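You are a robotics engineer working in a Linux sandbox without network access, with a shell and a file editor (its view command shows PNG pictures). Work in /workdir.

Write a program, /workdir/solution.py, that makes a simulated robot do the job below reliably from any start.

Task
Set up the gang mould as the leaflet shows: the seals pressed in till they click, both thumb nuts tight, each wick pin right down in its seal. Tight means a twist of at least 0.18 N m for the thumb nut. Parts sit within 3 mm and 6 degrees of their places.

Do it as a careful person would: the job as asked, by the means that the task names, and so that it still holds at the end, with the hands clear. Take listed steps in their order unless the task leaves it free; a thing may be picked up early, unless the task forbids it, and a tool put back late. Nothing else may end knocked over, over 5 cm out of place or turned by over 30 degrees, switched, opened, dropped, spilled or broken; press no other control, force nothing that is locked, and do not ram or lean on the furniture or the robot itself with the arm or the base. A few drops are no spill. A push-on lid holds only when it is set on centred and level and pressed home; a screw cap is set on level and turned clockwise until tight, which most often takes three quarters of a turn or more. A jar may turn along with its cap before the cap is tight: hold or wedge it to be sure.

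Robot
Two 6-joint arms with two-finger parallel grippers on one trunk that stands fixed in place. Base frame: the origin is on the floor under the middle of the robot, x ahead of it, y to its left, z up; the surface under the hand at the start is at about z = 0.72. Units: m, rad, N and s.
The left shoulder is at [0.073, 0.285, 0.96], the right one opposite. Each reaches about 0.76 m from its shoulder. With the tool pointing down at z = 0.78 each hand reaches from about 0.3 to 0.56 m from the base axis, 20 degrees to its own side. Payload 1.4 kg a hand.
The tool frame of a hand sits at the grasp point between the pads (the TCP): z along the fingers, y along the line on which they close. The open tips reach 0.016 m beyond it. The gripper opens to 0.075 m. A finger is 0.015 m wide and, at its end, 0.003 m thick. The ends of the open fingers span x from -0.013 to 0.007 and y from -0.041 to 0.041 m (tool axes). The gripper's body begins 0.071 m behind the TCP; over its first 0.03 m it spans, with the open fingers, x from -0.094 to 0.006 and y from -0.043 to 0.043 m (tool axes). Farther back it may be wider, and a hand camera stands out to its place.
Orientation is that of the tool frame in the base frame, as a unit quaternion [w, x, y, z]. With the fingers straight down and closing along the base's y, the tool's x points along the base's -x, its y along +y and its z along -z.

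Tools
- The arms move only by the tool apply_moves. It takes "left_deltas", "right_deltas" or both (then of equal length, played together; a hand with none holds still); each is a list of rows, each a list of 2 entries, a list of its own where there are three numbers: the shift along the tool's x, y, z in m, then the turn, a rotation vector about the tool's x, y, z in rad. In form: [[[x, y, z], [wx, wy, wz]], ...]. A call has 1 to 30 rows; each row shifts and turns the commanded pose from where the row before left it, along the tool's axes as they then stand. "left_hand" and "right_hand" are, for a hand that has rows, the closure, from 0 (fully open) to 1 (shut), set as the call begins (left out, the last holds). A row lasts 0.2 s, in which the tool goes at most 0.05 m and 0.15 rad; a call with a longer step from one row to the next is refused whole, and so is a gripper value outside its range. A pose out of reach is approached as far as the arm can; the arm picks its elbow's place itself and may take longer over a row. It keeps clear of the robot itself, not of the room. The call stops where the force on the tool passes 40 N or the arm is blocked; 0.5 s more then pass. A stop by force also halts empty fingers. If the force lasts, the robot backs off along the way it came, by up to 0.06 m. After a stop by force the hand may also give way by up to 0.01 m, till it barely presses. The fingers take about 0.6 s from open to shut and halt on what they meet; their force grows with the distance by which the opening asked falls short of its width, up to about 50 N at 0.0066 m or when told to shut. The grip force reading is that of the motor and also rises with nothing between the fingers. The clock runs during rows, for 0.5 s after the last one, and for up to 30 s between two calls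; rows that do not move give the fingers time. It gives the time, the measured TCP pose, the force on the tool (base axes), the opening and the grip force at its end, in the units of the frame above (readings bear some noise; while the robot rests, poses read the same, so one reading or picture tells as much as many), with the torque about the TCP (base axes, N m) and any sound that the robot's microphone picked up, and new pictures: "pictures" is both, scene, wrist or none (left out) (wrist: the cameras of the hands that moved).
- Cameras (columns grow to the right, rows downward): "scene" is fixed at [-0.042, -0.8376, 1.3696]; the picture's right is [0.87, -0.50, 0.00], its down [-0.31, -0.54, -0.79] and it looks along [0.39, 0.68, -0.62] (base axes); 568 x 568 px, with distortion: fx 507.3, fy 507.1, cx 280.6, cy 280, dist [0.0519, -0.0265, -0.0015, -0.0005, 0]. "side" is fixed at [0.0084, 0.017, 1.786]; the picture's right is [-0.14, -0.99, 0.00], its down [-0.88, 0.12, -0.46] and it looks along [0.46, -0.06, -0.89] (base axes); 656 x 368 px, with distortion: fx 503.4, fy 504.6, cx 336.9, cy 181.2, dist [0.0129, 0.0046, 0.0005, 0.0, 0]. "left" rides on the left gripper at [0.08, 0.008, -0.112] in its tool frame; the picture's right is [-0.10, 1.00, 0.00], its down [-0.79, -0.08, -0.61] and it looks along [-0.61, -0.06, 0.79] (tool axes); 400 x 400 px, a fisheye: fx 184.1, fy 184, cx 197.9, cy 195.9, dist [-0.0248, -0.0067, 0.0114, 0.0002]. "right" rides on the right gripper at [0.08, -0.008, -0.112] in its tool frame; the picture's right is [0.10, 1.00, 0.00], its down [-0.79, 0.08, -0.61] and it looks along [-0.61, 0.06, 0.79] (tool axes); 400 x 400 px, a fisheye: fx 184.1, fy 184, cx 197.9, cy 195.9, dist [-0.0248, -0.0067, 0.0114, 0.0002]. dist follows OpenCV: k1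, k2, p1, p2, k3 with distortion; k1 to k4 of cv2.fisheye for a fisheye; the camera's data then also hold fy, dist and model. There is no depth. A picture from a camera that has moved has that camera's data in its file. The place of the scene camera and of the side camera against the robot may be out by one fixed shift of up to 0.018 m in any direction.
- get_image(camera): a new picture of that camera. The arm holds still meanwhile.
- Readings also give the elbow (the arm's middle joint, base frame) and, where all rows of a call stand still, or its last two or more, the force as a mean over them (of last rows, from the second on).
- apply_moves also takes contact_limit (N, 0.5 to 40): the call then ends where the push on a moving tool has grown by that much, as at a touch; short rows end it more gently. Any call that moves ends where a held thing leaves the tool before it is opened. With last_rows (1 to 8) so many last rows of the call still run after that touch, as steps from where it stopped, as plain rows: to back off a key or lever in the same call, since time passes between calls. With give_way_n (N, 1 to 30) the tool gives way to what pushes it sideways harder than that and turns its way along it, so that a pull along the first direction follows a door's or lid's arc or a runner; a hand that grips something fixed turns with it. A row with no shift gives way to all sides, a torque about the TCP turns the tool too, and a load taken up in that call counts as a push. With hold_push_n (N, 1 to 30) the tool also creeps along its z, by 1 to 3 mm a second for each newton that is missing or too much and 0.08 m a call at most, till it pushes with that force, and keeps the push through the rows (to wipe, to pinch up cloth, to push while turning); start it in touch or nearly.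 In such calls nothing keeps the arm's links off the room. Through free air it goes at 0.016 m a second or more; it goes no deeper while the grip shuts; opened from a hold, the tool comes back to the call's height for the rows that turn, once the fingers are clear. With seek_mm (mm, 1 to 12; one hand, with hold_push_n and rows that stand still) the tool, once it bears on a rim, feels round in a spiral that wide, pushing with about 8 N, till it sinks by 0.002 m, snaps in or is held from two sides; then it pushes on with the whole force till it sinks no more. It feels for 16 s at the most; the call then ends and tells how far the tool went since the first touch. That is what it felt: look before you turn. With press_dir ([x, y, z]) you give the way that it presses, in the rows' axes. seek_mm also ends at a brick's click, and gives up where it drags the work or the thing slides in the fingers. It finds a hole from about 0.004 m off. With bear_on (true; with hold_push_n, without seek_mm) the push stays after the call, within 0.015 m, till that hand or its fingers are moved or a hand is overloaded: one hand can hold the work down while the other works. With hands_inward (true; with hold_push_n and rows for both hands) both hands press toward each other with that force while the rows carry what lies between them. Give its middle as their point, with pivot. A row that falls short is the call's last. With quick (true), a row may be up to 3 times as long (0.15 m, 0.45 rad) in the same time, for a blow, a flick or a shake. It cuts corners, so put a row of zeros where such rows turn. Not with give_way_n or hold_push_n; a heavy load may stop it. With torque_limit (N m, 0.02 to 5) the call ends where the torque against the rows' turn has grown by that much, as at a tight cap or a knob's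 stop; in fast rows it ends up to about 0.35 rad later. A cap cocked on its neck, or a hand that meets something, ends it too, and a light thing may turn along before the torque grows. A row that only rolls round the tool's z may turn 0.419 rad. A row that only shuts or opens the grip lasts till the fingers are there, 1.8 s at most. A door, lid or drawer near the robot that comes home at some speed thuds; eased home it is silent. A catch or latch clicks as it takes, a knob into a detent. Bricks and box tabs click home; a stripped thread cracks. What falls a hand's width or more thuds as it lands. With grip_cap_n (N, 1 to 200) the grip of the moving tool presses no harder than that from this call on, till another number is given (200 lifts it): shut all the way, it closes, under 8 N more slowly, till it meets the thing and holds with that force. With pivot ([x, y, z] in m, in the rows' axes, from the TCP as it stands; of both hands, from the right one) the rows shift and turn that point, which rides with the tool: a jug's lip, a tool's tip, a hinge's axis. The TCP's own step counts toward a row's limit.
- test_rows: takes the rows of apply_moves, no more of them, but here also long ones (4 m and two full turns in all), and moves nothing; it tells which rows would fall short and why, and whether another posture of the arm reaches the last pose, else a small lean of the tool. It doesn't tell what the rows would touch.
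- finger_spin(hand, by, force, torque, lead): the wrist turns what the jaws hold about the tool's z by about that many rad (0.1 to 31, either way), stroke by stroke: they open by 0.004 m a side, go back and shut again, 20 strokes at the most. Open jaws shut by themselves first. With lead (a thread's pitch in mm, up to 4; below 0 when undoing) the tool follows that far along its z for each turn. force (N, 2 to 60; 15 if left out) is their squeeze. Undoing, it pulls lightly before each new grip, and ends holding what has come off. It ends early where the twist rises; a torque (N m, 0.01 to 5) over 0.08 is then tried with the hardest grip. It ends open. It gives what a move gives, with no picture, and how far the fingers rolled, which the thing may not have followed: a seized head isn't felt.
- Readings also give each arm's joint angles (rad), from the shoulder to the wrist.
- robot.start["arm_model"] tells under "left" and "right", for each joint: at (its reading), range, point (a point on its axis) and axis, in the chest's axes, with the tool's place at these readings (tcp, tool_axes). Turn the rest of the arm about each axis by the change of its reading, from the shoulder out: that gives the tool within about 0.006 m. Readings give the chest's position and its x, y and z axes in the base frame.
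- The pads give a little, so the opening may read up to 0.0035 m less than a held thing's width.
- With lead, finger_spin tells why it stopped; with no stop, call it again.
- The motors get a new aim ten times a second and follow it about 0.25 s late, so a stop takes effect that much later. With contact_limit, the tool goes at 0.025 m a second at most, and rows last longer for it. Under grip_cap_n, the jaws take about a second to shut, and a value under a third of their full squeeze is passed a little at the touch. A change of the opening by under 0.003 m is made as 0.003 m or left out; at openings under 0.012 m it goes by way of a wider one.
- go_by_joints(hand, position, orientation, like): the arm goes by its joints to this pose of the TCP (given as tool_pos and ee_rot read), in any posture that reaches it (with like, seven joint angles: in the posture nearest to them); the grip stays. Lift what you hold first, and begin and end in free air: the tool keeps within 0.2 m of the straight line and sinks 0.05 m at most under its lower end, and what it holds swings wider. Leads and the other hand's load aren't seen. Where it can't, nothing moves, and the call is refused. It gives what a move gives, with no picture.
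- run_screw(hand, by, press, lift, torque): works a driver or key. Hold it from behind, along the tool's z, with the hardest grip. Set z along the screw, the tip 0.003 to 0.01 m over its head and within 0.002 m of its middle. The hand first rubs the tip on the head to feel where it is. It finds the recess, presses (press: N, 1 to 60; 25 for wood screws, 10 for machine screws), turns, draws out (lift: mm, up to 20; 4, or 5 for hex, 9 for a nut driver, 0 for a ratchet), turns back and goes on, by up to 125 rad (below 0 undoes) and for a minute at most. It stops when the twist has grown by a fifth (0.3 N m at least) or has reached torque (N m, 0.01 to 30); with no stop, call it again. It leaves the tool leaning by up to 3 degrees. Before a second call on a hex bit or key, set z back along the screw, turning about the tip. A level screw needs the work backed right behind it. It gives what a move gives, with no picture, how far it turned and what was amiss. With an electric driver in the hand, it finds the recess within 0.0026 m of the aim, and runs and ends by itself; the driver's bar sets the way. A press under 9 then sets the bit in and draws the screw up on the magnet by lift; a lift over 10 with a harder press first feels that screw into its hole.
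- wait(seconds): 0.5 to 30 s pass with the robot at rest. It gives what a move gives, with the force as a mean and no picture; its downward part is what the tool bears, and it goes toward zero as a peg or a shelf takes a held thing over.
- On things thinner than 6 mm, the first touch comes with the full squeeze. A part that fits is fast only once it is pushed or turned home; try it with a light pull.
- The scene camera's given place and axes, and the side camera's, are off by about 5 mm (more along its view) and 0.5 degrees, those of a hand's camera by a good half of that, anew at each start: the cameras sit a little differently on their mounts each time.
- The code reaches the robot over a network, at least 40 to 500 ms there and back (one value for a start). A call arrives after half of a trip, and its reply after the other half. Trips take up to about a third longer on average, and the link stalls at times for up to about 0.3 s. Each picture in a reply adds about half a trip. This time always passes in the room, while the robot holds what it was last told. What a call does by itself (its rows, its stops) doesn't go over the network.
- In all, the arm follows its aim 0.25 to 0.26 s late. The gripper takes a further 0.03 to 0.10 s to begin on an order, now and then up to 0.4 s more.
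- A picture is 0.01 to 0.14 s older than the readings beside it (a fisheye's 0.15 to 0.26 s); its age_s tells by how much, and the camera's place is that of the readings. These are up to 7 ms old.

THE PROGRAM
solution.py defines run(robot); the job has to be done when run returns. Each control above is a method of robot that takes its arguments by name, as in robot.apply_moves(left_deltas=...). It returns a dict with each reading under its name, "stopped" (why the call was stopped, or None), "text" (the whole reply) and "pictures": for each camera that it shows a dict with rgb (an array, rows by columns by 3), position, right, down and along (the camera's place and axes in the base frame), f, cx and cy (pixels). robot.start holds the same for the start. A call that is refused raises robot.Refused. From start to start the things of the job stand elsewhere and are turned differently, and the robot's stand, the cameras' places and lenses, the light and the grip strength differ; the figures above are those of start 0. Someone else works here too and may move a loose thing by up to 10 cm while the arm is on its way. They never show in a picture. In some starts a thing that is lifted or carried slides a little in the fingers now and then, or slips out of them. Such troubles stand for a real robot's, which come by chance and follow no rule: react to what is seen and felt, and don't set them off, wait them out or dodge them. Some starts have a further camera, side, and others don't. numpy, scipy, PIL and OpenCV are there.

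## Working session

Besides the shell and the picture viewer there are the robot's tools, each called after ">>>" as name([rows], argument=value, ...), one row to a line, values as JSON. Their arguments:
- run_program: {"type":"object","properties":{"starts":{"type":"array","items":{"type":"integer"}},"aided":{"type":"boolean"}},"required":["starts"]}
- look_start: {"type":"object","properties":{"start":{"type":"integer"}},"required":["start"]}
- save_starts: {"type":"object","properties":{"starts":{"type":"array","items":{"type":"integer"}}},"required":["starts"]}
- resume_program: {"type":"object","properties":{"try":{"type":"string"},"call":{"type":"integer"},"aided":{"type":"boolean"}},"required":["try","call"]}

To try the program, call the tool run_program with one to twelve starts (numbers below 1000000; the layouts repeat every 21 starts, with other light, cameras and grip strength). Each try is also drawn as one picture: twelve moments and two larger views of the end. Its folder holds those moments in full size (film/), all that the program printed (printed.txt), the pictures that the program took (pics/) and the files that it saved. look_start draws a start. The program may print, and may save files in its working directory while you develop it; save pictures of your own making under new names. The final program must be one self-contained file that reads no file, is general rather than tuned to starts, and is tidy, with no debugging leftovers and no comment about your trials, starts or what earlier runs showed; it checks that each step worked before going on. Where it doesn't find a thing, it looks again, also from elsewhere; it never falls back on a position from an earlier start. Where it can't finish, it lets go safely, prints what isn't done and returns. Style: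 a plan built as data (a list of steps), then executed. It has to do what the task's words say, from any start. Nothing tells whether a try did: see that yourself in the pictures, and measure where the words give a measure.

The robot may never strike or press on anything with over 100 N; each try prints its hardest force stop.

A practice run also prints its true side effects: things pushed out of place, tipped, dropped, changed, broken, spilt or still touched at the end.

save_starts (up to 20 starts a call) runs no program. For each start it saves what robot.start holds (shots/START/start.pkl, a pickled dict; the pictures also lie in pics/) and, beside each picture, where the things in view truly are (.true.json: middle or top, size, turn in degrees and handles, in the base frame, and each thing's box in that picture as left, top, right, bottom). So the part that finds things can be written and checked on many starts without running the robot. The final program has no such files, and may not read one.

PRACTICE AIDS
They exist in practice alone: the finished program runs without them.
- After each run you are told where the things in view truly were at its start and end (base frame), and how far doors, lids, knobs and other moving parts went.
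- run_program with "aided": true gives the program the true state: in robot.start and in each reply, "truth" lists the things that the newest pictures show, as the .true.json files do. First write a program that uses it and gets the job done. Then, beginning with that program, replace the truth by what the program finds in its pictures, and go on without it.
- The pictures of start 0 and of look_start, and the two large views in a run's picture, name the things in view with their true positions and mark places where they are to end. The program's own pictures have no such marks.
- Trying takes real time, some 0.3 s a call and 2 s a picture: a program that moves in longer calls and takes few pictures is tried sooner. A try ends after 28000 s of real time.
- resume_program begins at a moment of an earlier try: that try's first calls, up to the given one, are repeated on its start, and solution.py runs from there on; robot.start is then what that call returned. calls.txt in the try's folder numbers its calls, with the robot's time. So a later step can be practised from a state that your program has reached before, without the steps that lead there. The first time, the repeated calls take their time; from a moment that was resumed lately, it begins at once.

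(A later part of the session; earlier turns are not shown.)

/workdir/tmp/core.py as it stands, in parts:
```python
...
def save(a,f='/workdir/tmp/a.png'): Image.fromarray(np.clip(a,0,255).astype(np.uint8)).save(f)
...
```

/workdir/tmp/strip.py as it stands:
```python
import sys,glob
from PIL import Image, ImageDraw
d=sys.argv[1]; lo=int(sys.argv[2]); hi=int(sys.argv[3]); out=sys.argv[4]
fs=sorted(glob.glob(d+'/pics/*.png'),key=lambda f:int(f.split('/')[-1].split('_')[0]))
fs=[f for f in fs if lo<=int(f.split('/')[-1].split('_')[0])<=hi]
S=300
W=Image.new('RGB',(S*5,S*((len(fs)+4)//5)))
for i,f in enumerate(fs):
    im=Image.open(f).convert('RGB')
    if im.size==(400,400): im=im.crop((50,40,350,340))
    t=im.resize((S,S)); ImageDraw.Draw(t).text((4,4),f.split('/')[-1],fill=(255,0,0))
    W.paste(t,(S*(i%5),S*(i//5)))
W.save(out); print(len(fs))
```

View /workdir/tmp/s252.png

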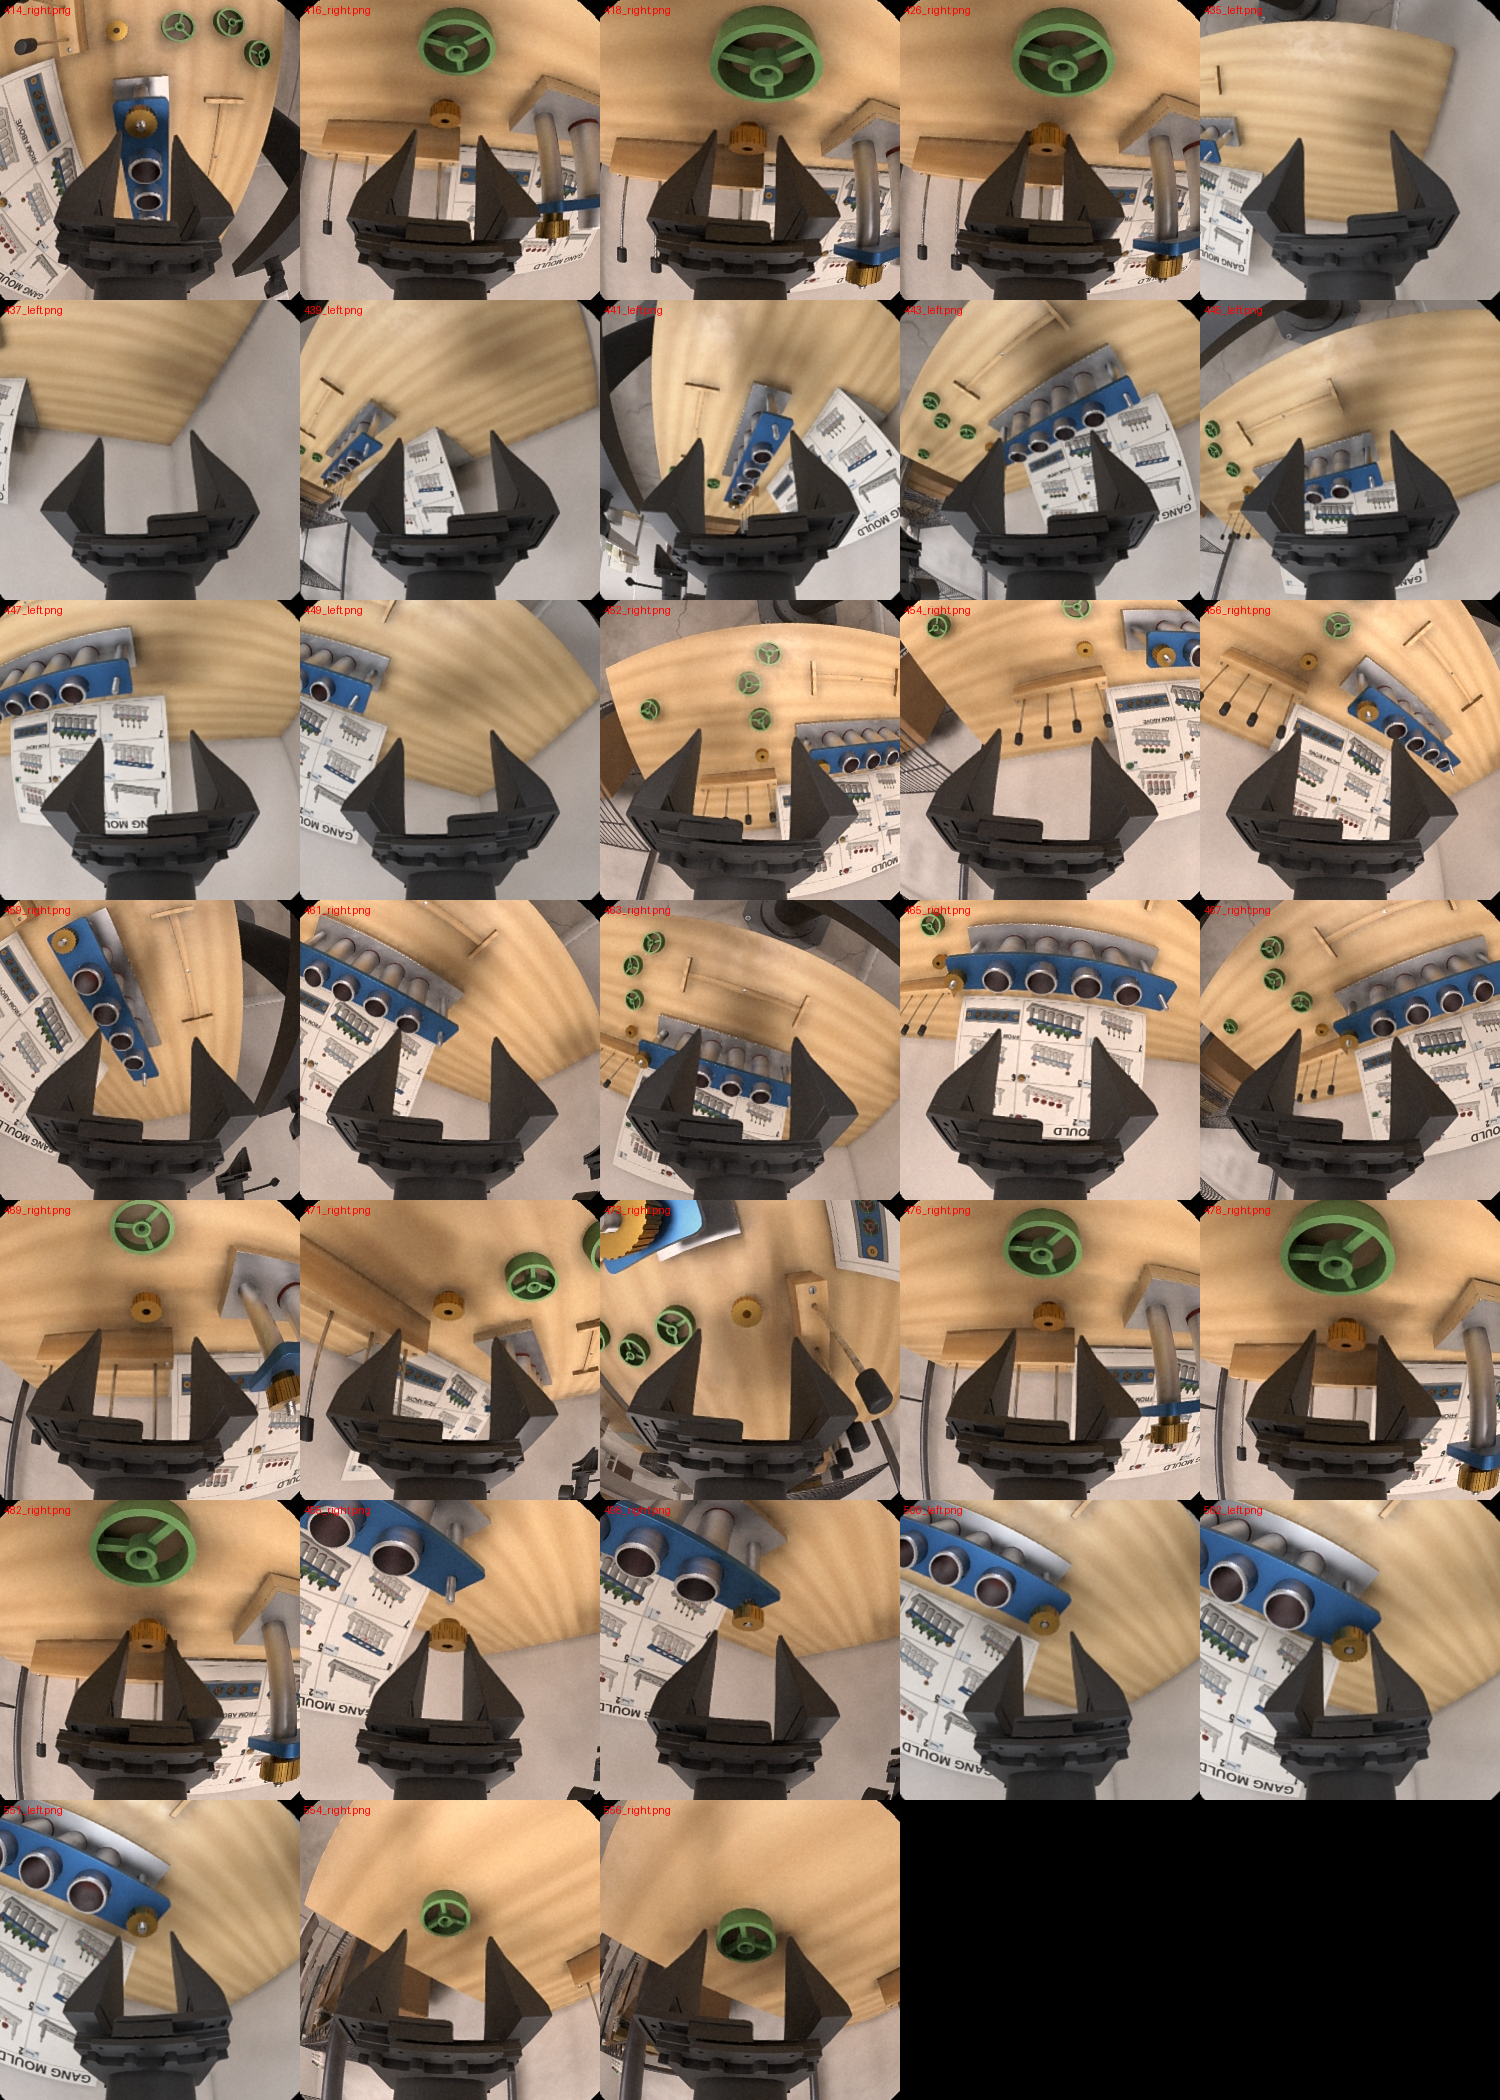

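>>> run_program(starts=[251,253,254,255,256,257,259,260,261,262,269,271])

```text
start 251: the program ran to its end; ended at 1364 s after 671 calls; force stops 0; side effects: none; picture: runs/048_start251/film.png
truly, at the start (base frame, m): mould tube middle [0.24, -0.085, 0.772], turned 70.0 degrees; centring cap middle [0.31, -0.465, 0.729], turned 177.0 degrees; wick pin middle [0.559, -0.366, 0.797], turned -90.0 degrees; mould tube middle [0.402, 0.295, 0.772], turned -47.0 degrees; centring cap middle [0.391, -0.507, 0.729], turned -120.0 degrees; wick pin middle [0.559, -0.412, 0.797], turned -90.0 degrees; mould tube middle [0.494, 0.079, 0.772], turned 58.0 degrees; centring cap middle [0.325, -0.347, 0.729], turned -16.0 degrees; wick pin middle [0.56, -0.457, 0.797], turned -90.0 degrees; mould tube middle [0.463, 0.156, 0.772], turned 92.0 degrees; centring cap middle [0.504, -0.568, 0.729], turned 93.0 degrees; wick pin middle [0.561, -0.504, 0.797], turned -90.0 degrees; clamp plate middle [0.34, -0.135, 0.736], turned -90.0 degrees; tip seal middle [0.325, 0.107, 0.729], turned 0.0 degrees; tip seal middle [0.33, 0.277, 0.729], turned -114.0 degrees; tip seal middle [0.397, 0.094, 0.729], turned -78.0 degrees
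truly, at the end (base frame, m): mould tube middle [0.475, -0.216, 0.792], turned 52.0 degrees; centring cap middle [0.474, -0.108, 0.846], turned -157.0 degrees; wick pin middle [0.474, -0.055, 0.808], turned -53.0 degrees; mould tube middle [0.474, -0.054, 0.792], turned -95.0 degrees; centring cap middle [0.474, -0.055, 0.846], turned -38.0 degrees; wick pin middle [0.474, -0.108, 0.808], turned -53.0 degrees; mould tube middle [0.474, -0.162, 0.792], turned 70.0 degrees; centring cap middle [0.475, -0.162, 0.846], turned -33.0 degrees; wick pin middle [0.475, -0.162, 0.808], turned -53.0 degrees; mould tube middle [0.474, -0.108, 0.792], turned 63.0 degrees; centring cap middle [0.474, -0.216, 0.846], turned 97.0 degrees; wick pin middle [0.474, -0.216, 0.808], turned -52.0 degrees; clamp plate middle [0.475, -0.135, 0.82], turned -90.0 degrees; tip seal middle [0.475, -0.216, 0.741], turned 34.0 degrees; tip seal middle [0.475, -0.054, 0.741], turned -110.0 degrees; tip seal middle [0.475, -0.162, 0.741], turned -117.0 degrees
Could not yet find the mould and its parts: the pins are not in view.
The mould is set up.

start 253: the program ran to its end; ended at 1433 s after 634 calls; force stops 0; side effects: none; picture: runs/048_start253/film.png
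truly, at the start (base frame, m): mould tube middle [0.413, 0.264, 0.772], turned -55.0 degrees; centring cap middle [0.586, -0.282, 0.729], turned 101.0 degrees; wick pin middle [0.509, -0.216, 0.797], turned -90.0 degrees; mould tube middle [0.399, 0.441, 0.772], turned -148.0 degrees; centring cap middle [0.25, -0.288, 0.729], turned 110.0 degrees; wick pin middle [0.509, -0.262, 0.797], turned -90.0 degrees; mould tube middle [0.562, 0.31, 0.772], turned -7.0 degrees; centring cap middle [0.294, -0.377, 0.729], turned 172.0 degrees; wick pin middle [0.51, -0.307, 0.797], turned -90.0 degrees; mould tube middle [0.649, 0.331, 0.772], turned 164.0 degrees; centring cap middle [0.509, -0.067, 0.729], turned 101.0 degrees; wick pin middle [0.511, -0.354, 0.797], turned -90.0 degrees; clamp plate middle [0.29, 0.015, 0.736], turned -90.0 degrees; tip seal middle [0.228, 0.292, 0.729], turned -25.0 degrees; tip seal middle [0.241, 0.425, 0.729], turned 43.0 degrees; tip seal middle [0.337, 0.209, 0.729], turned -93.0 degrees
truly, at the end (base frame, m): mould tube middle [0.424, -0.066, 0.792], turned -94.0 degrees; centring cap middle [0.423, -0.066, 0.846], turned 94.0 degrees; wick pin middle [0.424, -0.066, 0.808], turned -71.0 degrees; mould tube middle [0.424, -0.012, 0.792], turned 122.0 degrees; centring cap middle [0.425, -0.012, 0.846], turned -10.0 degrees; wick pin middle [0.424, 0.042, 0.808], turned -53.0 degrees; mould tube middle [0.424, 0.042, 0.792], turned -77.0 degrees; centring cap middle [0.424, 0.042, 0.846], turned -70.0 degrees; wick pin middle [0.425, -0.012, 0.808], turned -42.0 degrees; mould tube middle [0.424, 0.096, 0.792], turned 115.0 degrees; centring cap middle [0.424, 0.096, 0.846], turned 153.0 degrees; wick pin middle [0.424,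 0.096, 0.808], turned -33.0 degrees; clamp plate middle [0.424, 0.015, 0.82], turned -90.0 degrees; tip seal middle [0.425, 0.096, 0.741], turned -134.0 degrees; tip seal middle [0.425, -0.012, 0.741], turned 120.0 degrees; tip seal middle [0.425, -0.066, 0.741], turned 56.0 degrees
The mould is set up.

start 254: the program ran to its end; ended at 1378 s after 639 calls; force stops 0; side effects: none; picture: runs/048_start254/film.png
truly, at the start (base frame, m): mould tube middle [0.487, 0.451, 0.772], turned -102.0 degrees; centring cap middle [0.321, -0.049, 0.729], turned 83.0 degrees; wick pin middle [0.609, -0.216, 0.797], turned -90.0 degrees; mould tube middle [0.622, 0.249, 0.772], turned 61.0 degrees; centring cap middle [0.387, -0.374, 0.729], turned 105.0 degrees; wick pin middle [0.609, -0.262, 0.797], turned -90.0 degrees; mould tube middle [0.34, 0.42, 0.772], turned -29.0 degrees; centring cap middle [0.382, -0.197, 0.729], turned -160.0 degrees; wick pin middle [0.61, -0.307, 0.797], turned -90.0 degrees; mould tube middle [0.63, 0.389, 0.772], turned -48.0 degrees; centring cap middle [0.536, -0.41, 0.729], turned -87.0 degrees; wick pin middle [0.611, -0.354, 0.797], turned -90.0 degrees; clamp plate middle [0.39, 0.015, 0.736], turned -90.0 degrees; tip seal middle [0.32, 0.188, 0.729], turned -23.0 degrees; tip seal middle [0.328, 0.274, 0.729], turned -129.0 degrees; tip seal middle [0.524, 0.249, 0.729], turned -99.0 degrees
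truly, at the end (base frame, m): mould tube middle [0.525, -0.066, 0.792], turned 177.0 degrees; centring cap middle [0.526, 0.097, 0.846], turned 105.0 degrees; wick pin middle [0.524, -0.066, 0.808], turned -72.0 degrees; mould tube middle [0.524, 0.042, 0.792], turned 19.0 degrees; centring cap middle [0.524, -0.012, 0.846], turned 179.0 degrees; wick pin middle [0.524, -0.012, 0.808], turned -63.0 degrees; mould tube middle [0.525, -0.012, 0.792], turned -121.0 degrees; centring cap middle [0.525, 0.043, 0.846], turned -144.0 degrees; wick pin middle [0.525, 0.042, 0.808], turned -53.0 degrees; mould tube middle [0.525, 0.096, 0.792], turned -111.0 degrees; centring cap middle [0.523, -0.066, 0.846], turned -1.0 degrees; wick pin middle [0.526, 0.097, 0.808], turned -52.0 degrees; clamp plate middle [0.525, 0.015, 0.82], turned -90.0 degrees; tip seal middle [0.525, -0.012, 0.741], turned -49.0 degrees; tip seal middle [0.525, 0.096, 0.741], turned 109.0 degrees; tip seal middle [0.525, 0.042, 0.741], turned -122.0 degrees
The mould is set up.

start 255: the program ran to its end; ended at 1529 s after 699 calls; force stops 0; side effects: none; picture: runs/048_start255/film.png
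truly, at the start (base frame, m): mould tube middle [0.255, -0.058, 0.772], turned 13.0 degrees; centring cap middle [0.264, -0.21, 0.729], turned -34.0 degrees; wick pin middle [0.559, -0.216, 0.797], turned -90.0 degrees; mould tube middle [0.671, 0.365, 0.772], turned -179.0 degrees; centring cap middle [0.341, -0.368, 0.729], turned -101.0 degrees; wick pin middle [0.559, -0.262, 0.797], turned -90.0 degrees; mould tube middle [0.323, 0.431, 0.772], turned -46.0 degrees; centring cap middle [0.386, -0.196, 0.729], turned 65.0 degrees; wick pin middle [0.56, -0.307, 0.797], turned -90.0 degrees; mould tube middle [0.503, 0.385, 0.772], turned 27.0 degrees; centring cap middle [0.415, -0.327, 0.729], turned -86.0 degrees; wick pin middle [0.561, -0.354, 0.797], turned -90.0 degrees; clamp plate middle [0.34, 0.015, 0.736], turned -90.0 degrees; tip seal middle [0.293, 0.241, 0.729], turned -114.0 degrees; tip seal middle [0.29, 0.357, 0.729], turned -66.0 degrees; tip seal middle [0.471, 0.303, 0.729], turned -99.0 degrees
truly, at the end (base frame, m): mould tube middle [0.475, -0.066, 0.792], turned 13.0 degrees; centring cap middle [0.476, 0.097, 0.846], turned -2.0 degrees; wick pin middle [0.474, -0.067, 0.808], turned -68.0 degrees; mould tube middle [0.475, 0.096, 0.792], turned 118.0 degrees; centring cap middle [0.475, -0.013, 0.846], turned -10.0 degrees; wick pin middle [0.474, 0.041, 0.808], turned -49.0 degrees; mould tube middle [0.474, -0.012, 0.792], turned -156.0 degrees; centring cap middle [0.474, -0.067, 0.846], turned 163.0 degrees; wick pin middle [0.475, -0.013, 0.808], turned -59.0 degrees; mould tube middle [0.475, 0.042, 0.792], turned -153.0 degrees; centring cap middle [0.474, 0.041, 0.846], turned -26.0 degrees; wick pin middle [0.476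, 0.096, 0.808], turned -40.0 degrees; clamp plate middle [0.474, 0.015, 0.82], turned -90.0 degrees; tip seal middle [0.475, 0.042, 0.741], turned -101.0 degrees; tip seal middle [0.475, 0.096, 0.741], turned -57.0 degrees; tip seal middle [0.475, -0.066, 0.741], turned 176.0 degrees
Could not yet stand tube 2 on its seal: the left arm stopped: stopped in row 5 (left hand): the held thing left the tool; the commanded pose is now the measured one.
The mould is set up.

start 256: the program ran to its end; ended at 1418 s after 648 calls; force stops 0; side effects: none; picture: runs/048_start256/film.png
truly, at the start (base frame, m): mould tube middle [0.516, 0.188, 0.772], turned -53.0 degrees; centring cap middle [0.369, -0.335, 0.729], turned -173.0 degrees; wick pin middle [0.609, -0.266, 0.797], turned -90.0 degrees; mould tube middle [0.532, 0.356, 0.772], turned -93.0 degrees; centring cap middle [0.332, -0.263, 0.729], turned 112.0 degrees; wick pin middle [0.609, -0.312, 0.797], turned -90.0 degrees; mould tube middle [0.607, 0.281, 0.772], turned 161.0 degrees; centring cap middle [0.394, -0.408, 0.729], turned 91.0 degrees; wick pin middle [0.61, -0.357, 0.797], turned -90.0 degrees; mould tube middle [0.524, 0.269, 0.772], turned 43.0 degrees; centring cap middle [0.708, -0.3, 0.729], turned -41.0 degrees; wick pin middle [0.611, -0.404, 0.797], turned -90.0 degrees; clamp plate middle [0.39, -0.035, 0.736], turned -90.0 degrees; tip seal middle [0.341, 0.218, 0.729], turned -58.0 degrees; tip seal middle [0.397, 0.346, 0.729], turned 10.0 degrees; tip seal middle [0.407, 0.174, 0.729], turned 91.0 degrees
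truly, at the end (base frame, m): mould tube middle [0.524, -0.008, 0.792], turned -85.0 degrees; centring cap middle [0.525, -0.008, 0.846], turned -89.0 degrees; wick pin middle [0.524, 0.045, 0.808], turned -49.0 degrees; mould tube middle [0.524, -0.116, 0.792], turned -142.0 degrees; centring cap middle [0.524, -0.062, 0.846], turned 112.0 degrees; wick pin middle [0.525, -0.008, 0.808], turned -62.0 degrees; mould tube middle [0.524, 0.046, 0.792], turned 110.0 degrees; centring cap middle [0.524, 0.045, 0.846], turned 163.0 degrees; wick pin middle [0.524, -0.062, 0.808], turned -49.0 degrees; mould tube middle [0.524, -0.062, 0.792], turned -7.0 degrees; centring cap middle [0.523, -0.116, 0.846], turned 39.0 degrees; wick pin middle [0.523, -0.116, 0.808], turned -59.0 degrees; clamp plate middle [0.524, -0.035, 0.82], turned -90.0 degrees; tip seal middle [0.525, 0.046, 0.741], turned 174.0 degrees; tip seal middle [0.525, -0.008, 0.741], turned -29.0 degrees; tip seal middle [0.525, -0.116, 0.741], turned -17.0 degrees
The mould is set up.

start 257: the program ran to its end; ended at 1456 s after 613 calls; force stops 0; side effects: none; picture: runs/048_start257/film.png
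truly, at the start (base frame, m): mould tube middle [0.313, 0.32, 0.772], turned -6.0 degrees; centring cap middle [0.209, 0.007, 0.729], turned -64.0 degrees; wick pin middle [0.509, -0.216, 0.797], turned -90.0 degrees; mould tube middle [0.62, 0.327, 0.772], turned 43.0 degrees; centring cap middle [0.392, -0.415, 0.729], turned -99.0 degrees; wick pin middle [0.509, -0.262, 0.797], turned -90.0 degrees; mould tube middle [0.541, 0.254, 0.772], turned 22.0 degrees; centring cap middle [0.586, -0.296, 0.729], turned -82.0 degrees; wick pin middle [0.51, -0.307, 0.797], turned -90.0 degrees; mould tube middle [0.49, 0.366, 0.772], turned 179.0 degrees; centring cap middle [0.251, -0.407, 0.729], turned 135.0 degrees; wick pin middle [0.511, -0.354, 0.797], turned -90.0 degrees; clamp plate middle [0.29, 0.015, 0.736], turned -90.0 degrees; tip seal middle [0.274, 0.225, 0.729], turned -71.0 degrees; tip seal middle [0.282, 0.388, 0.729], turned -28.0 degrees; tip seal middle [0.47, 0.222, 0.729], turned 122.0 degrees
truly, at the end (base frame, m): mould tube middle [0.424, -0.012, 0.792], turned -85.0 degrees; centring cap middle [0.425, -0.065, 0.846], turned -151.0 degrees; wick pin middle [0.425, -0.065, 0.808], turned -73.0 degrees; mould tube middle [0.424, 0.096, 0.792], turned -26.0 degrees; centring cap middle [0.424, 0.096, 0.846], turned -25.0 degrees; wick pin middle [0.424, 0.042, 0.808], turned -53.0 degrees; mould tube middle [0.424, 0.042, 0.792], turned -36.0 degrees; centring cap middle [0.425, -0.011, 0.846], turned 49.0 degrees; wick pin middle [0.425, -0.011, 0.808], turned -52.0 degrees; mould tube middle [0.425, -0.066, 0.792], turned 121.0 degrees; centring cap middle [0.424, 0.042, 0.846], turned 158.0 degrees; wick pin middle [0.424, 0.096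, 0.808], turned -33.0 degrees; clamp plate middle [0.425, 0.015, 0.82], turned -90.0 degrees; tip seal middle [0.425, -0.066, 0.741], turned 49.0 degrees; tip seal middle [0.425, 0.042, 0.741], turned -149.0 degrees; tip seal middle [0.425, 0.096, 0.741], turned 113.0 degrees
The mould is set up.

start 259: the program ran to its end; ended at 1462 s after 661 calls; force stops 0; side effects: none; picture: runs/048_start259/film.png
truly, at the start (base frame, m): mould tube middle [0.338, 0.165, 0.772], turned -9.0 degrees; centring cap middle [0.693, -0.425, 0.729], turned -2.0 degrees; wick pin middle [0.559, -0.366, 0.797], turned -90.0 degrees; mould tube middle [0.515, 0.102, 0.772], turned 178.0 degrees; centring cap middle [0.29, -0.46, 0.729], turned -66.0 degrees; wick pin middle [0.559, -0.412, 0.797], turned -90.0 degrees; mould tube middle [0.512, 0.204, 0.772], turned 42.0 degrees; centring cap middle [0.403, -0.399, 0.729], turned 177.0 degrees; wick pin middle [0.56, -0.457, 0.797], turned -90.0 degrees; mould tube middle [0.734, 0.166, 0.772], turned 91.0 degrees; centring cap middle [0.441, -0.541, 0.729], turned 176.0 degrees; wick pin middle [0.561, -0.504, 0.797], turned -90.0 degrees; clamp plate middle [0.34, -0.135, 0.736], turned -90.0 degrees; tip seal middle [0.295, 0.098, 0.729], turned -22.0 degrees; tip seal middle [0.399, 0.318, 0.729], turned -179.0 degrees; tip seal middle [0.416, 0.116, 0.729], turned -78.0 degrees
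truly, at the end (base frame, m): mould tube middle [0.475, -0.216, 0.792], turned -64.0 degrees; centring cap middle [0.475, -0.217, 0.846], turned 74.0 degrees; wick pin middle [0.474, -0.055, 0.808], turned -51.0 degrees; mould tube middle [0.475, -0.162, 0.792], turned -163.0 degrees; centring cap middle [0.475, -0.162, 0.846], turned 64.0 degrees; wick pin middle [0.475, -0.109, 0.808], turned -62.0 degrees; mould tube middle [0.475, -0.108, 0.792], turned -3.0 degrees; centring cap middle [0.474, -0.055, 0.846], turned -134.0 degrees; wick pin middle [0.475, -0.162, 0.808], turned -52.0 degrees; mould tube middle [0.474, -0.054, 0.792], turned 79.0 degrees; centring cap middle [0.475, -0.109, 0.846], turned -75.0 degrees; wick pin middle [0.475, -0.217, 0.808], turned -52.0 degrees; clamp plate middle [0.474, -0.135, 0.82], turned -90.0 degrees; tip seal middle [0.475, -0.216, 0.741], turned 66.0 degrees; tip seal middle [0.475, -0.108, 0.741], turned 140.0 degrees; tip seal middle [0.475, -0.162, 0.741], turned -116.0 degrees
The mould is set up.

start 260: the program ran to its end; ended at 1467 s after 654 calls; force stops 0; side effects: none; picture: runs/048_start260/film.png
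truly, at the start (base frame, m): mould tube middle [0.254, 0.34, 0.772], turned 81.0 degrees; centring cap middle [0.424, -0.366, 0.729], turned -134.0 degrees; wick pin middle [0.559, -0.166, 0.797], turned -90.0 degrees; mould tube middle [0.64, 0.406, 0.772], turned -3.0 degrees; centring cap middle [0.432, -0.232, 0.729], turned -52.0 degrees; wick pin middle [0.559, -0.212, 0.797], turned -90.0 degrees; mould tube middle [0.505, 0.311, 0.772], turned -58.0 degrees; centring cap middle [0.339, -0.35, 0.729], turned -3.0 degrees; wick pin middle [0.56, -0.257, 0.797], turned -90.0 degrees; mould tube middle [0.327, 0.442, 0.772], turned -97.0 degrees; centring cap middle [0.324, -0.197, 0.729], turned 9.0 degrees; wick pin middle [0.561, -0.304, 0.797], turned -90.0 degrees; clamp plate middle [0.34, 0.065, 0.736], turned -90.0 degrees; tip seal middle [0.415, 0.295, 0.729], turned -69.0 degrees; tip seal middle [0.337, 0.328, 0.729], turned -62.0 degrees; tip seal middle [0.401, 0.224, 0.729], turned 2.0 degrees
truly, at the end (base frame, m): mould tube middle [0.475, 0.092, 0.792], turned 22.0 degrees; centring cap middle [0.474, 0.038, 0.846], turned -74.0 degrees; wick pin middle [0.475, -0.017, 0.808], turned -70.0 degrees; mould tube middle [0.474, 0.146, 0.792], turned -65.0 degrees; centring cap middle [0.475, 0.093, 0.846], turned -8.0 degrees; wick pin middle [0.474, 0.038, 0.808], turned -60.0 degrees; mould tube middle [0.475, -0.016, 0.792], turned -98.0 degrees; centring cap middle [0.475, -0.016, 0.846], turned 86.0 degrees; wick pin middle [0.475, 0.093, 0.808], turned -50.0 degrees; mould tube middle [0.475, 0.038, 0.792], turned 163.0 degrees; centring cap middle [0.474, 0.146, 0.846], turned 42.0 degrees; wick pin middle [0.474, 0.146, 0.808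], turned -40.0 degrees; clamp plate middle [0.475, 0.065, 0.82], turned -90.0 degrees; tip seal middle [0.475, 0.092, 0.741], turned 168.0 degrees; tip seal middle [0.475, 0.038, 0.741], turned -122.0 degrees; tip seal middle [0.475, 0.146, 0.741], turned -126.0 degrees
Could not yet screw thumb nut 1 tight: the nut is not where it was.
The mould is set up.

start 261: the program ran to its end; ended at 1447 s after 699 calls; force stops 0; side effects: none; picture: runs/048_start261/film.png
truly, at the start (base frame, m): mould tube middle [0.404, 0.394, 0.772], turned 115.0 degrees; centring cap middle [0.636, -0.354, 0.729], turned 35.0 degrees; wick pin middle [0.559, -0.266, 0.797], turned -90.0 degrees; mould tube middle [0.335, 0.217, 0.772], turned -16.0 degrees; centring cap middle [0.486, -0.396, 0.729], turned -82.0 degrees; wick pin middle [0.559, -0.312, 0.797], turned -90.0 degrees; mould tube middle [0.5, 0.3, 0.772], turned -168.0 degrees; centring cap middle [0.263, -0.065, 0.729], turned -88.0 degrees; wick pin middle [0.56, -0.357, 0.797], turned -90.0 degrees; mould tube middle [0.689, 0.257, 0.772], turned 151.0 degrees; centring cap middle [0.402, -0.477, 0.729], turned 43.0 degrees; wick pin middle [0.561, -0.404, 0.797], turned -90.0 degrees; clamp plate middle [0.34, -0.035, 0.736], turned -90.0 degrees; tip seal middle [0.266, 0.09, 0.729], turned -69.0 degrees; tip seal middle [0.306, 0.341, 0.729], turned 119.0 degrees; tip seal middle [0.468, 0.211, 0.729], turned -86.0 degrees
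truly, at the end (base frame, m): mould tube middle [0.475, -0.062, 0.792], turned 57.0 degrees; centring cap middle [0.475, -0.115, 0.846], turned 126.0 degrees; wick pin middle [0.474, 0.045, 0.808], turned -51.0 degrees; mould tube middle [0.474, -0.116, 0.792], turned -54.0 degrees; centring cap middle [0.475, -0.062, 0.846], turned 74.0 degrees; wick pin middle [0.474, -0.009, 0.808], turned -58.0 degrees; mould tube middle [0.475, -0.009, 0.792], turned 134.0 degrees; centring cap middle [0.474, 0.045, 0.846], turned -57.0 degrees; wick pin middle [0.475, -0.062, 0.808], turned -51.0 degrees; mould tube middle [0.475, 0.046, 0.792], turned 93.0 degrees; centring cap middle [0.474, -0.009, 0.846], turned 114.0 degrees; wick pin middle [0.475, -0.115, 0.808], turned -60.0 degrees; clamp plate middle [0.475, -0.036, 0.82], turned -90.0 degrees; tip seal middle [0.475, -0.116, 0.741], turned -86.0 degrees; tip seal middle [0.475, -0.008, 0.741], turned -20.0 degrees; tip seal middle [0.475, 0.046, 0.741], turned -109.0 degrees
Could not yet press seal 2 in till it clicks: the seal is not where it was.
The mould is set up.

start 262: the program ran to its end; ended at 1406 s after 698 calls; force stops 1, the hardest at 42 N; side effects: none; picture: runs/048_start262/film.png
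truly, at the start (base frame, m): mould tube middle [0.354, -0.032, 0.772], turned 93.0 degrees; centring cap middle [0.465, -0.401, 0.729], turned 177.0 degrees; wick pin middle [0.659, -0.316, 0.797], turned -90.0 degrees; mould tube middle [0.529, 0.338, 0.772], turned 36.0 degrees; centring cap middle [0.354, -0.102, 0.729], turned -27.0 degrees; wick pin middle [0.659, -0.362, 0.797], turned -90.0 degrees; mould tube middle [0.647, 0.321, 0.772], turned -2.0 degrees; centring cap middle [0.466, -0.313, 0.729], turned 128.0 degrees; wick pin middle [0.66, -0.407, 0.797], turned -90.0 degrees; mould tube middle [0.637, 0.155, 0.772], turned -143.0 degrees; centring cap middle [0.446, -0.518, 0.729], turned -41.0 degrees; wick pin middle [0.661, -0.454, 0.797], turned -90.0 degrees; clamp plate middle [0.44, -0.085, 0.736], turned -90.0 degrees; tip seal middle [0.406, 0.118, 0.729], turned -67.0 degrees; tip seal middle [0.386, 0.276, 0.729], turned -130.0 degrees; tip seal middle [0.507, 0.154, 0.729], turned -84.0 degrees
truly, at the end (base frame, m): mould tube middle [0.575, -0.166, 0.792], turned 62.0 degrees; centring cap middle [0.576, -0.058, 0.846], turned -125.0 degrees; wick pin middle [0.576, -0.004, 0.808], turned -51.0 degrees; mould tube middle [0.575, -0.112, 0.792], turned -13.0 degrees; centring cap middle [0.576, -0.166, 0.846], turned -19.0 degrees; wick pin middle [0.576, -0.058, 0.808], turned -61.0 degrees; mould tube middle [0.575, -0.059, 0.792], turned -65.0 degrees; centring cap middle [0.575, -0.112, 0.846], turned 177.0 degrees; wick pin middle [0.575, -0.112, 0.808], turned -61.0 degrees; mould tube middle [0.576, -0.004, 0.792], turned 177.0 degrees; centring cap middle [0.576, -0.004, 0.846], turned 19.0 degrees; wick pin middle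 [0.575, -0.166, 0.808], turned -61.0 degrees; clamp plate middle [0.575, -0.085, 0.82], turned -90.0 degrees; tip seal middle [0.575, -0.166, 0.741], turned -46.0 degrees; tip seal middle [0.575, -0.004, 0.741], turned -96.0 degrees; tip seal middle [0.575, -0.112, 0.741], turned -92.0 degrees
Could not yet press seal 3 in till it clicks: the left arm stopped: stopped in row 1 (left hand): the force on the tool passed its limit at 42 N (the readings are from after the stop); the commanded pose is now the measured one.
The mould is set up.

start 269: the program ran to its end; ended at 1746 s after 863 calls; force stops 0; side effects: none; picture: runs/048_start269/film.png
truly, at the start (base frame, m): mould tube middle [0.538, 0.187, 0.772], turned -33.0 degrees; centring cap middle [0.401, -0.24, 0.729], turned 159.0 degrees; wick pin middle [0.609, -0.266, 0.797], turned -90.0 degrees; mould tube middle [0.464, 0.36, 0.772], turned 112.0 degrees; centring cap middle [0.342, -0.451, 0.729], turned -94.0 degrees; wick pin middle [0.609, -0.312, 0.797], turned -90.0 degrees; mould tube middle [0.663, 0.26, 0.772], turned -6.0 degrees; centring cap middle [0.718, -0.297, 0.729], turned -77.0 degrees; wick pin middle [0.61, -0.357, 0.797], turned -90.0 degrees; mould tube middle [0.546, 0.281, 0.772], turned -4.0 degrees; centring cap middle [0.557, -0.465, 0.729], turned -77.0 degrees; wick pin middle [0.611, -0.404, 0.797], turned -90.0 degrees; clamp plate middle [0.39, -0.035, 0.736], turned -90.0 degrees; tip seal middle [0.327, 0.217, 0.729], turned 119.0 degrees; tip seal middle [0.337, 0.322, 0.729], turned -108.0 degrees; tip seal middle [0.425, 0.184, 0.729], turned -92.0 degrees
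truly, at the end (base frame, m): mould tube middle [0.524, -0.008, 0.792], turned -72.0 degrees; centring cap middle [0.523, 0.045, 0.846], turned -177.0 degrees; wick pin middle [0.524, -0.063, 0.808], turned -69.0 degrees; mould tube middle [0.525, -0.117, 0.792], turned 62.0 degrees; centring cap middle [0.524, -0.009, 0.846], turned 7.0 degrees; wick pin middle [0.524, -0.117, 0.808], turned -61.0 degrees; mould tube middle [0.524, 0.046, 0.792], turned -56.0 degrees; centring cap middle [0.524, -0.117, 0.846], turned -13.0 degrees; wick pin middle [0.524, -0.008, 0.808], turned -42.0 degrees; mould tube middle [0.524, -0.062, 0.792], turned -45.0 degrees; centring cap middle [0.524, -0.063, 0.846], turned 4.0 degrees; wick pin middle [0.524, 0.045, 0.808], turned -32.0 degrees; clamp plate middle [0.525, -0.036, 0.82], turned -90.0 degrees; tip seal middle [0.525, -0.008, 0.741], turned 136.0 degrees; tip seal middle [0.525, 0.046, 0.741], turned 152.0 degrees; tip seal middle [0.525, -0.116, 0.741], turned -135.0 degrees
Could not yet lay the clamp plate over the tubes: something is in the way of the plate.
Could not yet set cap 4 on its tube: the cap is not where it was.
The mould is set up.

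start 271: the program ran to its end; ended at 1345 s after 733 calls; force stops 0; side effects: none; picture: runs/048_start271/film.png
truly, at the start (base frame, m): mould tube middle [0.297, 0.158, 0.772], turned 76.0 degrees; centring cap middle [0.646, -0.4, 0.729], turned 166.0 degrees; wick pin middle [0.559, -0.366, 0.797], turned -90.0 degrees; mould tube middle [0.509, 0.103, 0.772], turned -60.0 degrees; centring cap middle [0.26, -0.309, 0.729], turned 61.0 degrees; wick pin middle [0.559, -0.412, 0.797], turned -90.0 degrees; mould tube middle [0.617, 0.15, 0.772], turned 51.0 degrees; centring cap middle [0.474, -0.486, 0.729], turned 137.0 degrees; wick pin middle [0.56, -0.457, 0.797], turned -90.0 degrees; mould tube middle [0.444, 0.26, 0.772], turned 129.0 degrees; centring cap middle [0.301, -0.557, 0.729], turned 24.0 degrees; wick pin middle [0.561, -0.504, 0.797], turned -90.0 degrees; clamp plate middle [0.34, -0.135, 0.736], turned -90.0 degrees; tip seal middle [0.267, 0.046, 0.729], turned -85.0 degrees; tip seal middle [0.354, 0.259, 0.729], turned 106.0 degrees; tip seal middle [0.381, 0.091, 0.729], turned -109.0 degrees
truly, at the end (base frame, m): mould tube middle [0.475, -0.216, 0.792], turned 26.0 degrees; centring cap middle [0.646, -0.4, 0.729], turned 166.0 degrees; wick pin middle [0.559, -0.366, 0.797], turned -90.0 degrees; mould tube middle [0.474, -0.162, 0.792], turned -41.0 degrees; centring cap middle [0.26, -0.309, 0.729], turned 61.0 degrees; wick pin middle [0.559, -0.412, 0.797], turned -90.0 degrees; mould tube middle [0.475, -0.054, 0.792], turned 21.0 degrees; centring cap middle [0.474, -0.486, 0.729], turned 137.0 degrees; wick pin middle [0.56, -0.457, 0.797], turned -90.0 degrees; mould tube middle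 [0.475, -0.108, 0.792], turned 88.0 degrees; centring cap middle [0.301, -0.557, 0.729], turned 24.0 degrees; wick pin middle [0.561, -0.504, 0.797], turned -90.0 degrees; clamp plate middle [0.475, -0.136, 0.82], turned -90.0 degrees; tip seal middle [0.475, -0.162, 0.741], turned -135.0 degrees; tip seal middle [0.475, -0.108, 0.741], turned 125.0 degrees; tip seal middle [0.475, -0.216, 0.741], turned -108.0 degrees
Could not yet screw thumb nut 2 tight: the right arm stopped: stopped in row 11 (right hand): the held thing left the tool; the commanded pose is now the measured one.
Could not yet screw thumb nut 2 tight: no nut is in sight.
Could not yet screw thumb nut 2 tight: no nut is in sight.
Could not yet screw thumb nut 2 tight: no nut is in sight.
Could not yet screw thumb nut 2 tight: no nut is in sight.
Could not yet screw thumb nut 2 tight: no nut is in sight.
Could not yet screw thumb nut 2 tight: no nut is in sight.
Could not yet screw thumb nut 2 tight: no nut is in sight.
Could not yet screw thumb nut 2 tight: no nut is in sight.
Could not yet screw thumb nut 2 tight: no nut is in sight.
Stopping: could not screw thumb nut 2 tight. Not done: screw thumb nut 2 tight; set cap 1 on its tube; set cap 2 on its tube; set cap 3 on its tube; set cap 4 on its tube; push wick pin 1 down into its seal; push wick pin 2 down into its seal; push wick pin 3 down into its seal; push wick pin 4 down into its seal.
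```

```bash
cd /workdir; ls runs/048_start271/pics/*.png | xargs -n1 basename | tr '\n' ' ' | cut -c1050-2200; echo; python tmp/strip.py runs/048_start271 395 500 tmp/s271.png
```

```text
png 406_left.png 409_left.png 411_left.png 413_left.png 415_left.png 417_left.png 419_left.png 421_left.png 424_right.png 426_right.png 428_right.png 430_right.png 433_right.png 435_right.png 437_right.png 439_right.png 446_left.png 448_left.png 450_left.png 452_left.png 455_left.png 457_left.png 459_left.png 461_left.png 464_right.png 466_right.png 468_right.png 470_right.png 472_right.png 474_right.png 476_right.png 478_right.png 486_left.png 488_left.png 490_left.png 492_left.png 494_left.png 496_left.png 498_left.png 500_left.png 503_right.png 505_right.png 507_right.png 510_right.png 512_right.png 514_right.png 516_right.png 518_right.png 525_left.png 527_left.png 529_left.png 531_left.png 533_left.png 536_left.png 538_left.png 540_left.png 543_right.png 545_right.png 547_right.png 549_right.png 551_right.png 553_right.png 555_right.png 557_right.png 565_left.png 567_left.png 569_left.png 571_left.png 573_left.png 575_left.png 577_left.png 579_left.png 582_right.png 584_right.png 586_right.png 588_right.png 590_right.png 592_right.png 594_right.png 597_right.png 604_left.png 606_left.png 608_left.png 610_left.png 612_left.png 61

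41
```

View /workdir/runs/048_start271/film.png

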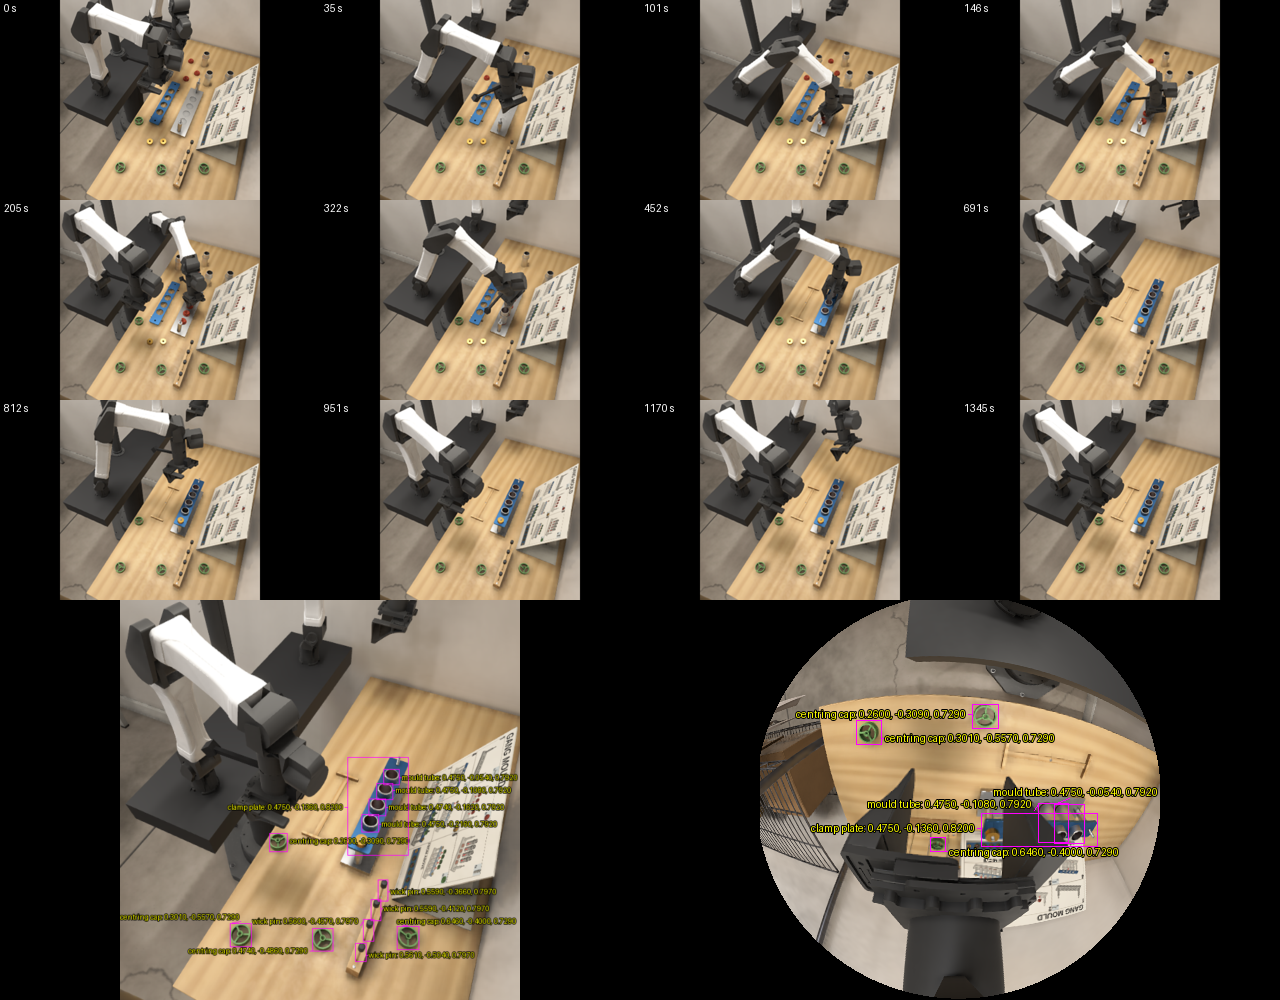

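View /workdir/tmp/s271.png

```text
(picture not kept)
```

```bash
cd /workdir && cat > tmp/zoom.py <<'E'
import sys
from PIL import Image, ImageDraw
out=sys.argv[1]; items=sys.argv[2:]
S=520
W=Image.new('RGB',(S*3,S*((len(items)+2)//3)))
for i,it in enumerate(items):
    f,box=it.split(':'); box=tuple(map(int,box.split(',')))
    t=Image.open(f).convert('RGB').crop(box).resize((S,S),Image.LANCZOS)
    ImageDraw.Draw(t).text((4,4),f.split('/')[-1],fill=(255,0,0)); W.paste(t,(S*(i%3),S*(i//3)))
W.save(out)
E
P=runs/048_start271; ls $P/film; python tmp/zoom.py tmp/z271.png $P/film/11_1345s.png:290,130,490,330 $P/pics/492_left.png:130,140,290,300 $P/pics/413_left.png:130,130,290,290 $P/pics/430_right.png:50,40,230,220 $P/pics/470_right.png:50,20,250,220 $P/pics/452_left.png:150,120,310,280; sed -n 355,372p $P/calls.txt; grep -n "def recover" -A60 solution.py | head -130
```

```text
00_0s.png
01_35s.png
02_101s.png
03_146s.png
04_205s.png
05_322s.png
06_452s.png
07_691s.png
08_812s.png
09_951s.png
10_1170s.png
11_1345s.png
355 681.7 s apply_moves
356 683.3 s apply_moves
357 685.9 s apply_moves
358 687.5 s apply_moves
359 688.5 s apply_moves
360 690.5 s apply_moves
361 691.3 s apply_moves
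362 694.2 s apply_moves
363 695.0 s apply_moves
364 697.4 s apply_moves
365 698.2 s apply_moves
366 700.5 s apply_moves
367 701.3 s apply_moves
368 703.5 s apply_moves
369 704.2 s apply_moves
370 706.5 s apply_moves
371 707.2 s apply_moves
372 709.6 s apply_moves
2185:    def recover(self, afresh):
2186-        """After a trouble: lifts what is still held clear, or puts it back to begin afresh, and frees empty hands."""
2187-        for arm in self.arms:
2188-            part = arm.part
2189-            arm.glide([arm.q])
2190-            if abs(arm.aim - posture(arm, *PARK)).max() > 0.1:
2191-                arm.setbacks.append(arm.tool())
2192-            if arm.holding and not part.clicked:
2193-                with suppress(Trouble):
2194-                    self.lift(arm)
2195-                if afresh or part.seat is None:
2196-                    self.put_back(arm)
2197-            elif abs(arm.aim - posture(arm, *PARK)).max() > 0.1:
2198-                if part:
2199-                    self.note_fall(part, arm.tool() @ arm.hold)
2200-                arm.part, arm.weight = None, 0.0
2201-                arm.open_to(arm.opening + 0.01)
2202-                arm.send([STILL] * 2)
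2203-                with suppress(Trouble):
2204-                    arm.slide(arm.tool() @ shift(-BACK_OFF * Z))
2205-        if self.rack is not None and any(map(self.missing, KINDS)):
2206-            self.look_again()
2207-
2208-
2209-# ---------------------------------------------------------------- the plan
2210-
2211-
2212-@dataclass
2213-class Step:
2214-    text: str
2215-    action: callable
2216-    arguments: tuple = ()
2217-
2218-
2219-def for_each(text, action, places):
2220-    return [Step(text.format(number), action, (y,)) for number, y in enumerate(places, 1)]
2221-
2222-
2223-PLAN = [
2224-    Step("find the mould and its parts", Job.survey),
2225-    Step("bring out the parts that stand behind the mould", Job.bring_out),
2226-    *for_each("press seal {} in till it clicks", Job.press_seal, POCKETS),
2227-    *for_each("stand tube {} on its seal", Job.stand_tube, POCKETS),
2228-    Step("lay the clamp plate over the tubes", Job.lay_plate),
2229-    *for_each("screw thumb nut {} tight", Job.fasten_nut, POSTS),
2230-    *for_each("set cap {} on its tube", Job.set_cap, POCKETS[::-1]),
2231-    *for_each("push wick pin {} down into its seal", Job.push_pin, POCKETS[::-1]),
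2232-]
2233-ATTEMPTS = 10
2234-FAULTS = (Trouble, ValueError)  # the second comes of a measurement that makes no sense
2235-
2236-
2237-def perform(job, step):
2238-    """Does a step; after a trouble it recovers and tries again."""
2239-    for attempt in range(ATTEMPTS):
2240-        try:
2241-            if attempt:
2242-                job.recover(afresh=attempt % 2 == 0)
2243-            return step.action(job, *step.arguments)
2244-        except FAULTS as trouble:
2245-            print(f"Could not yet {step.text}: {trouble}.")
```

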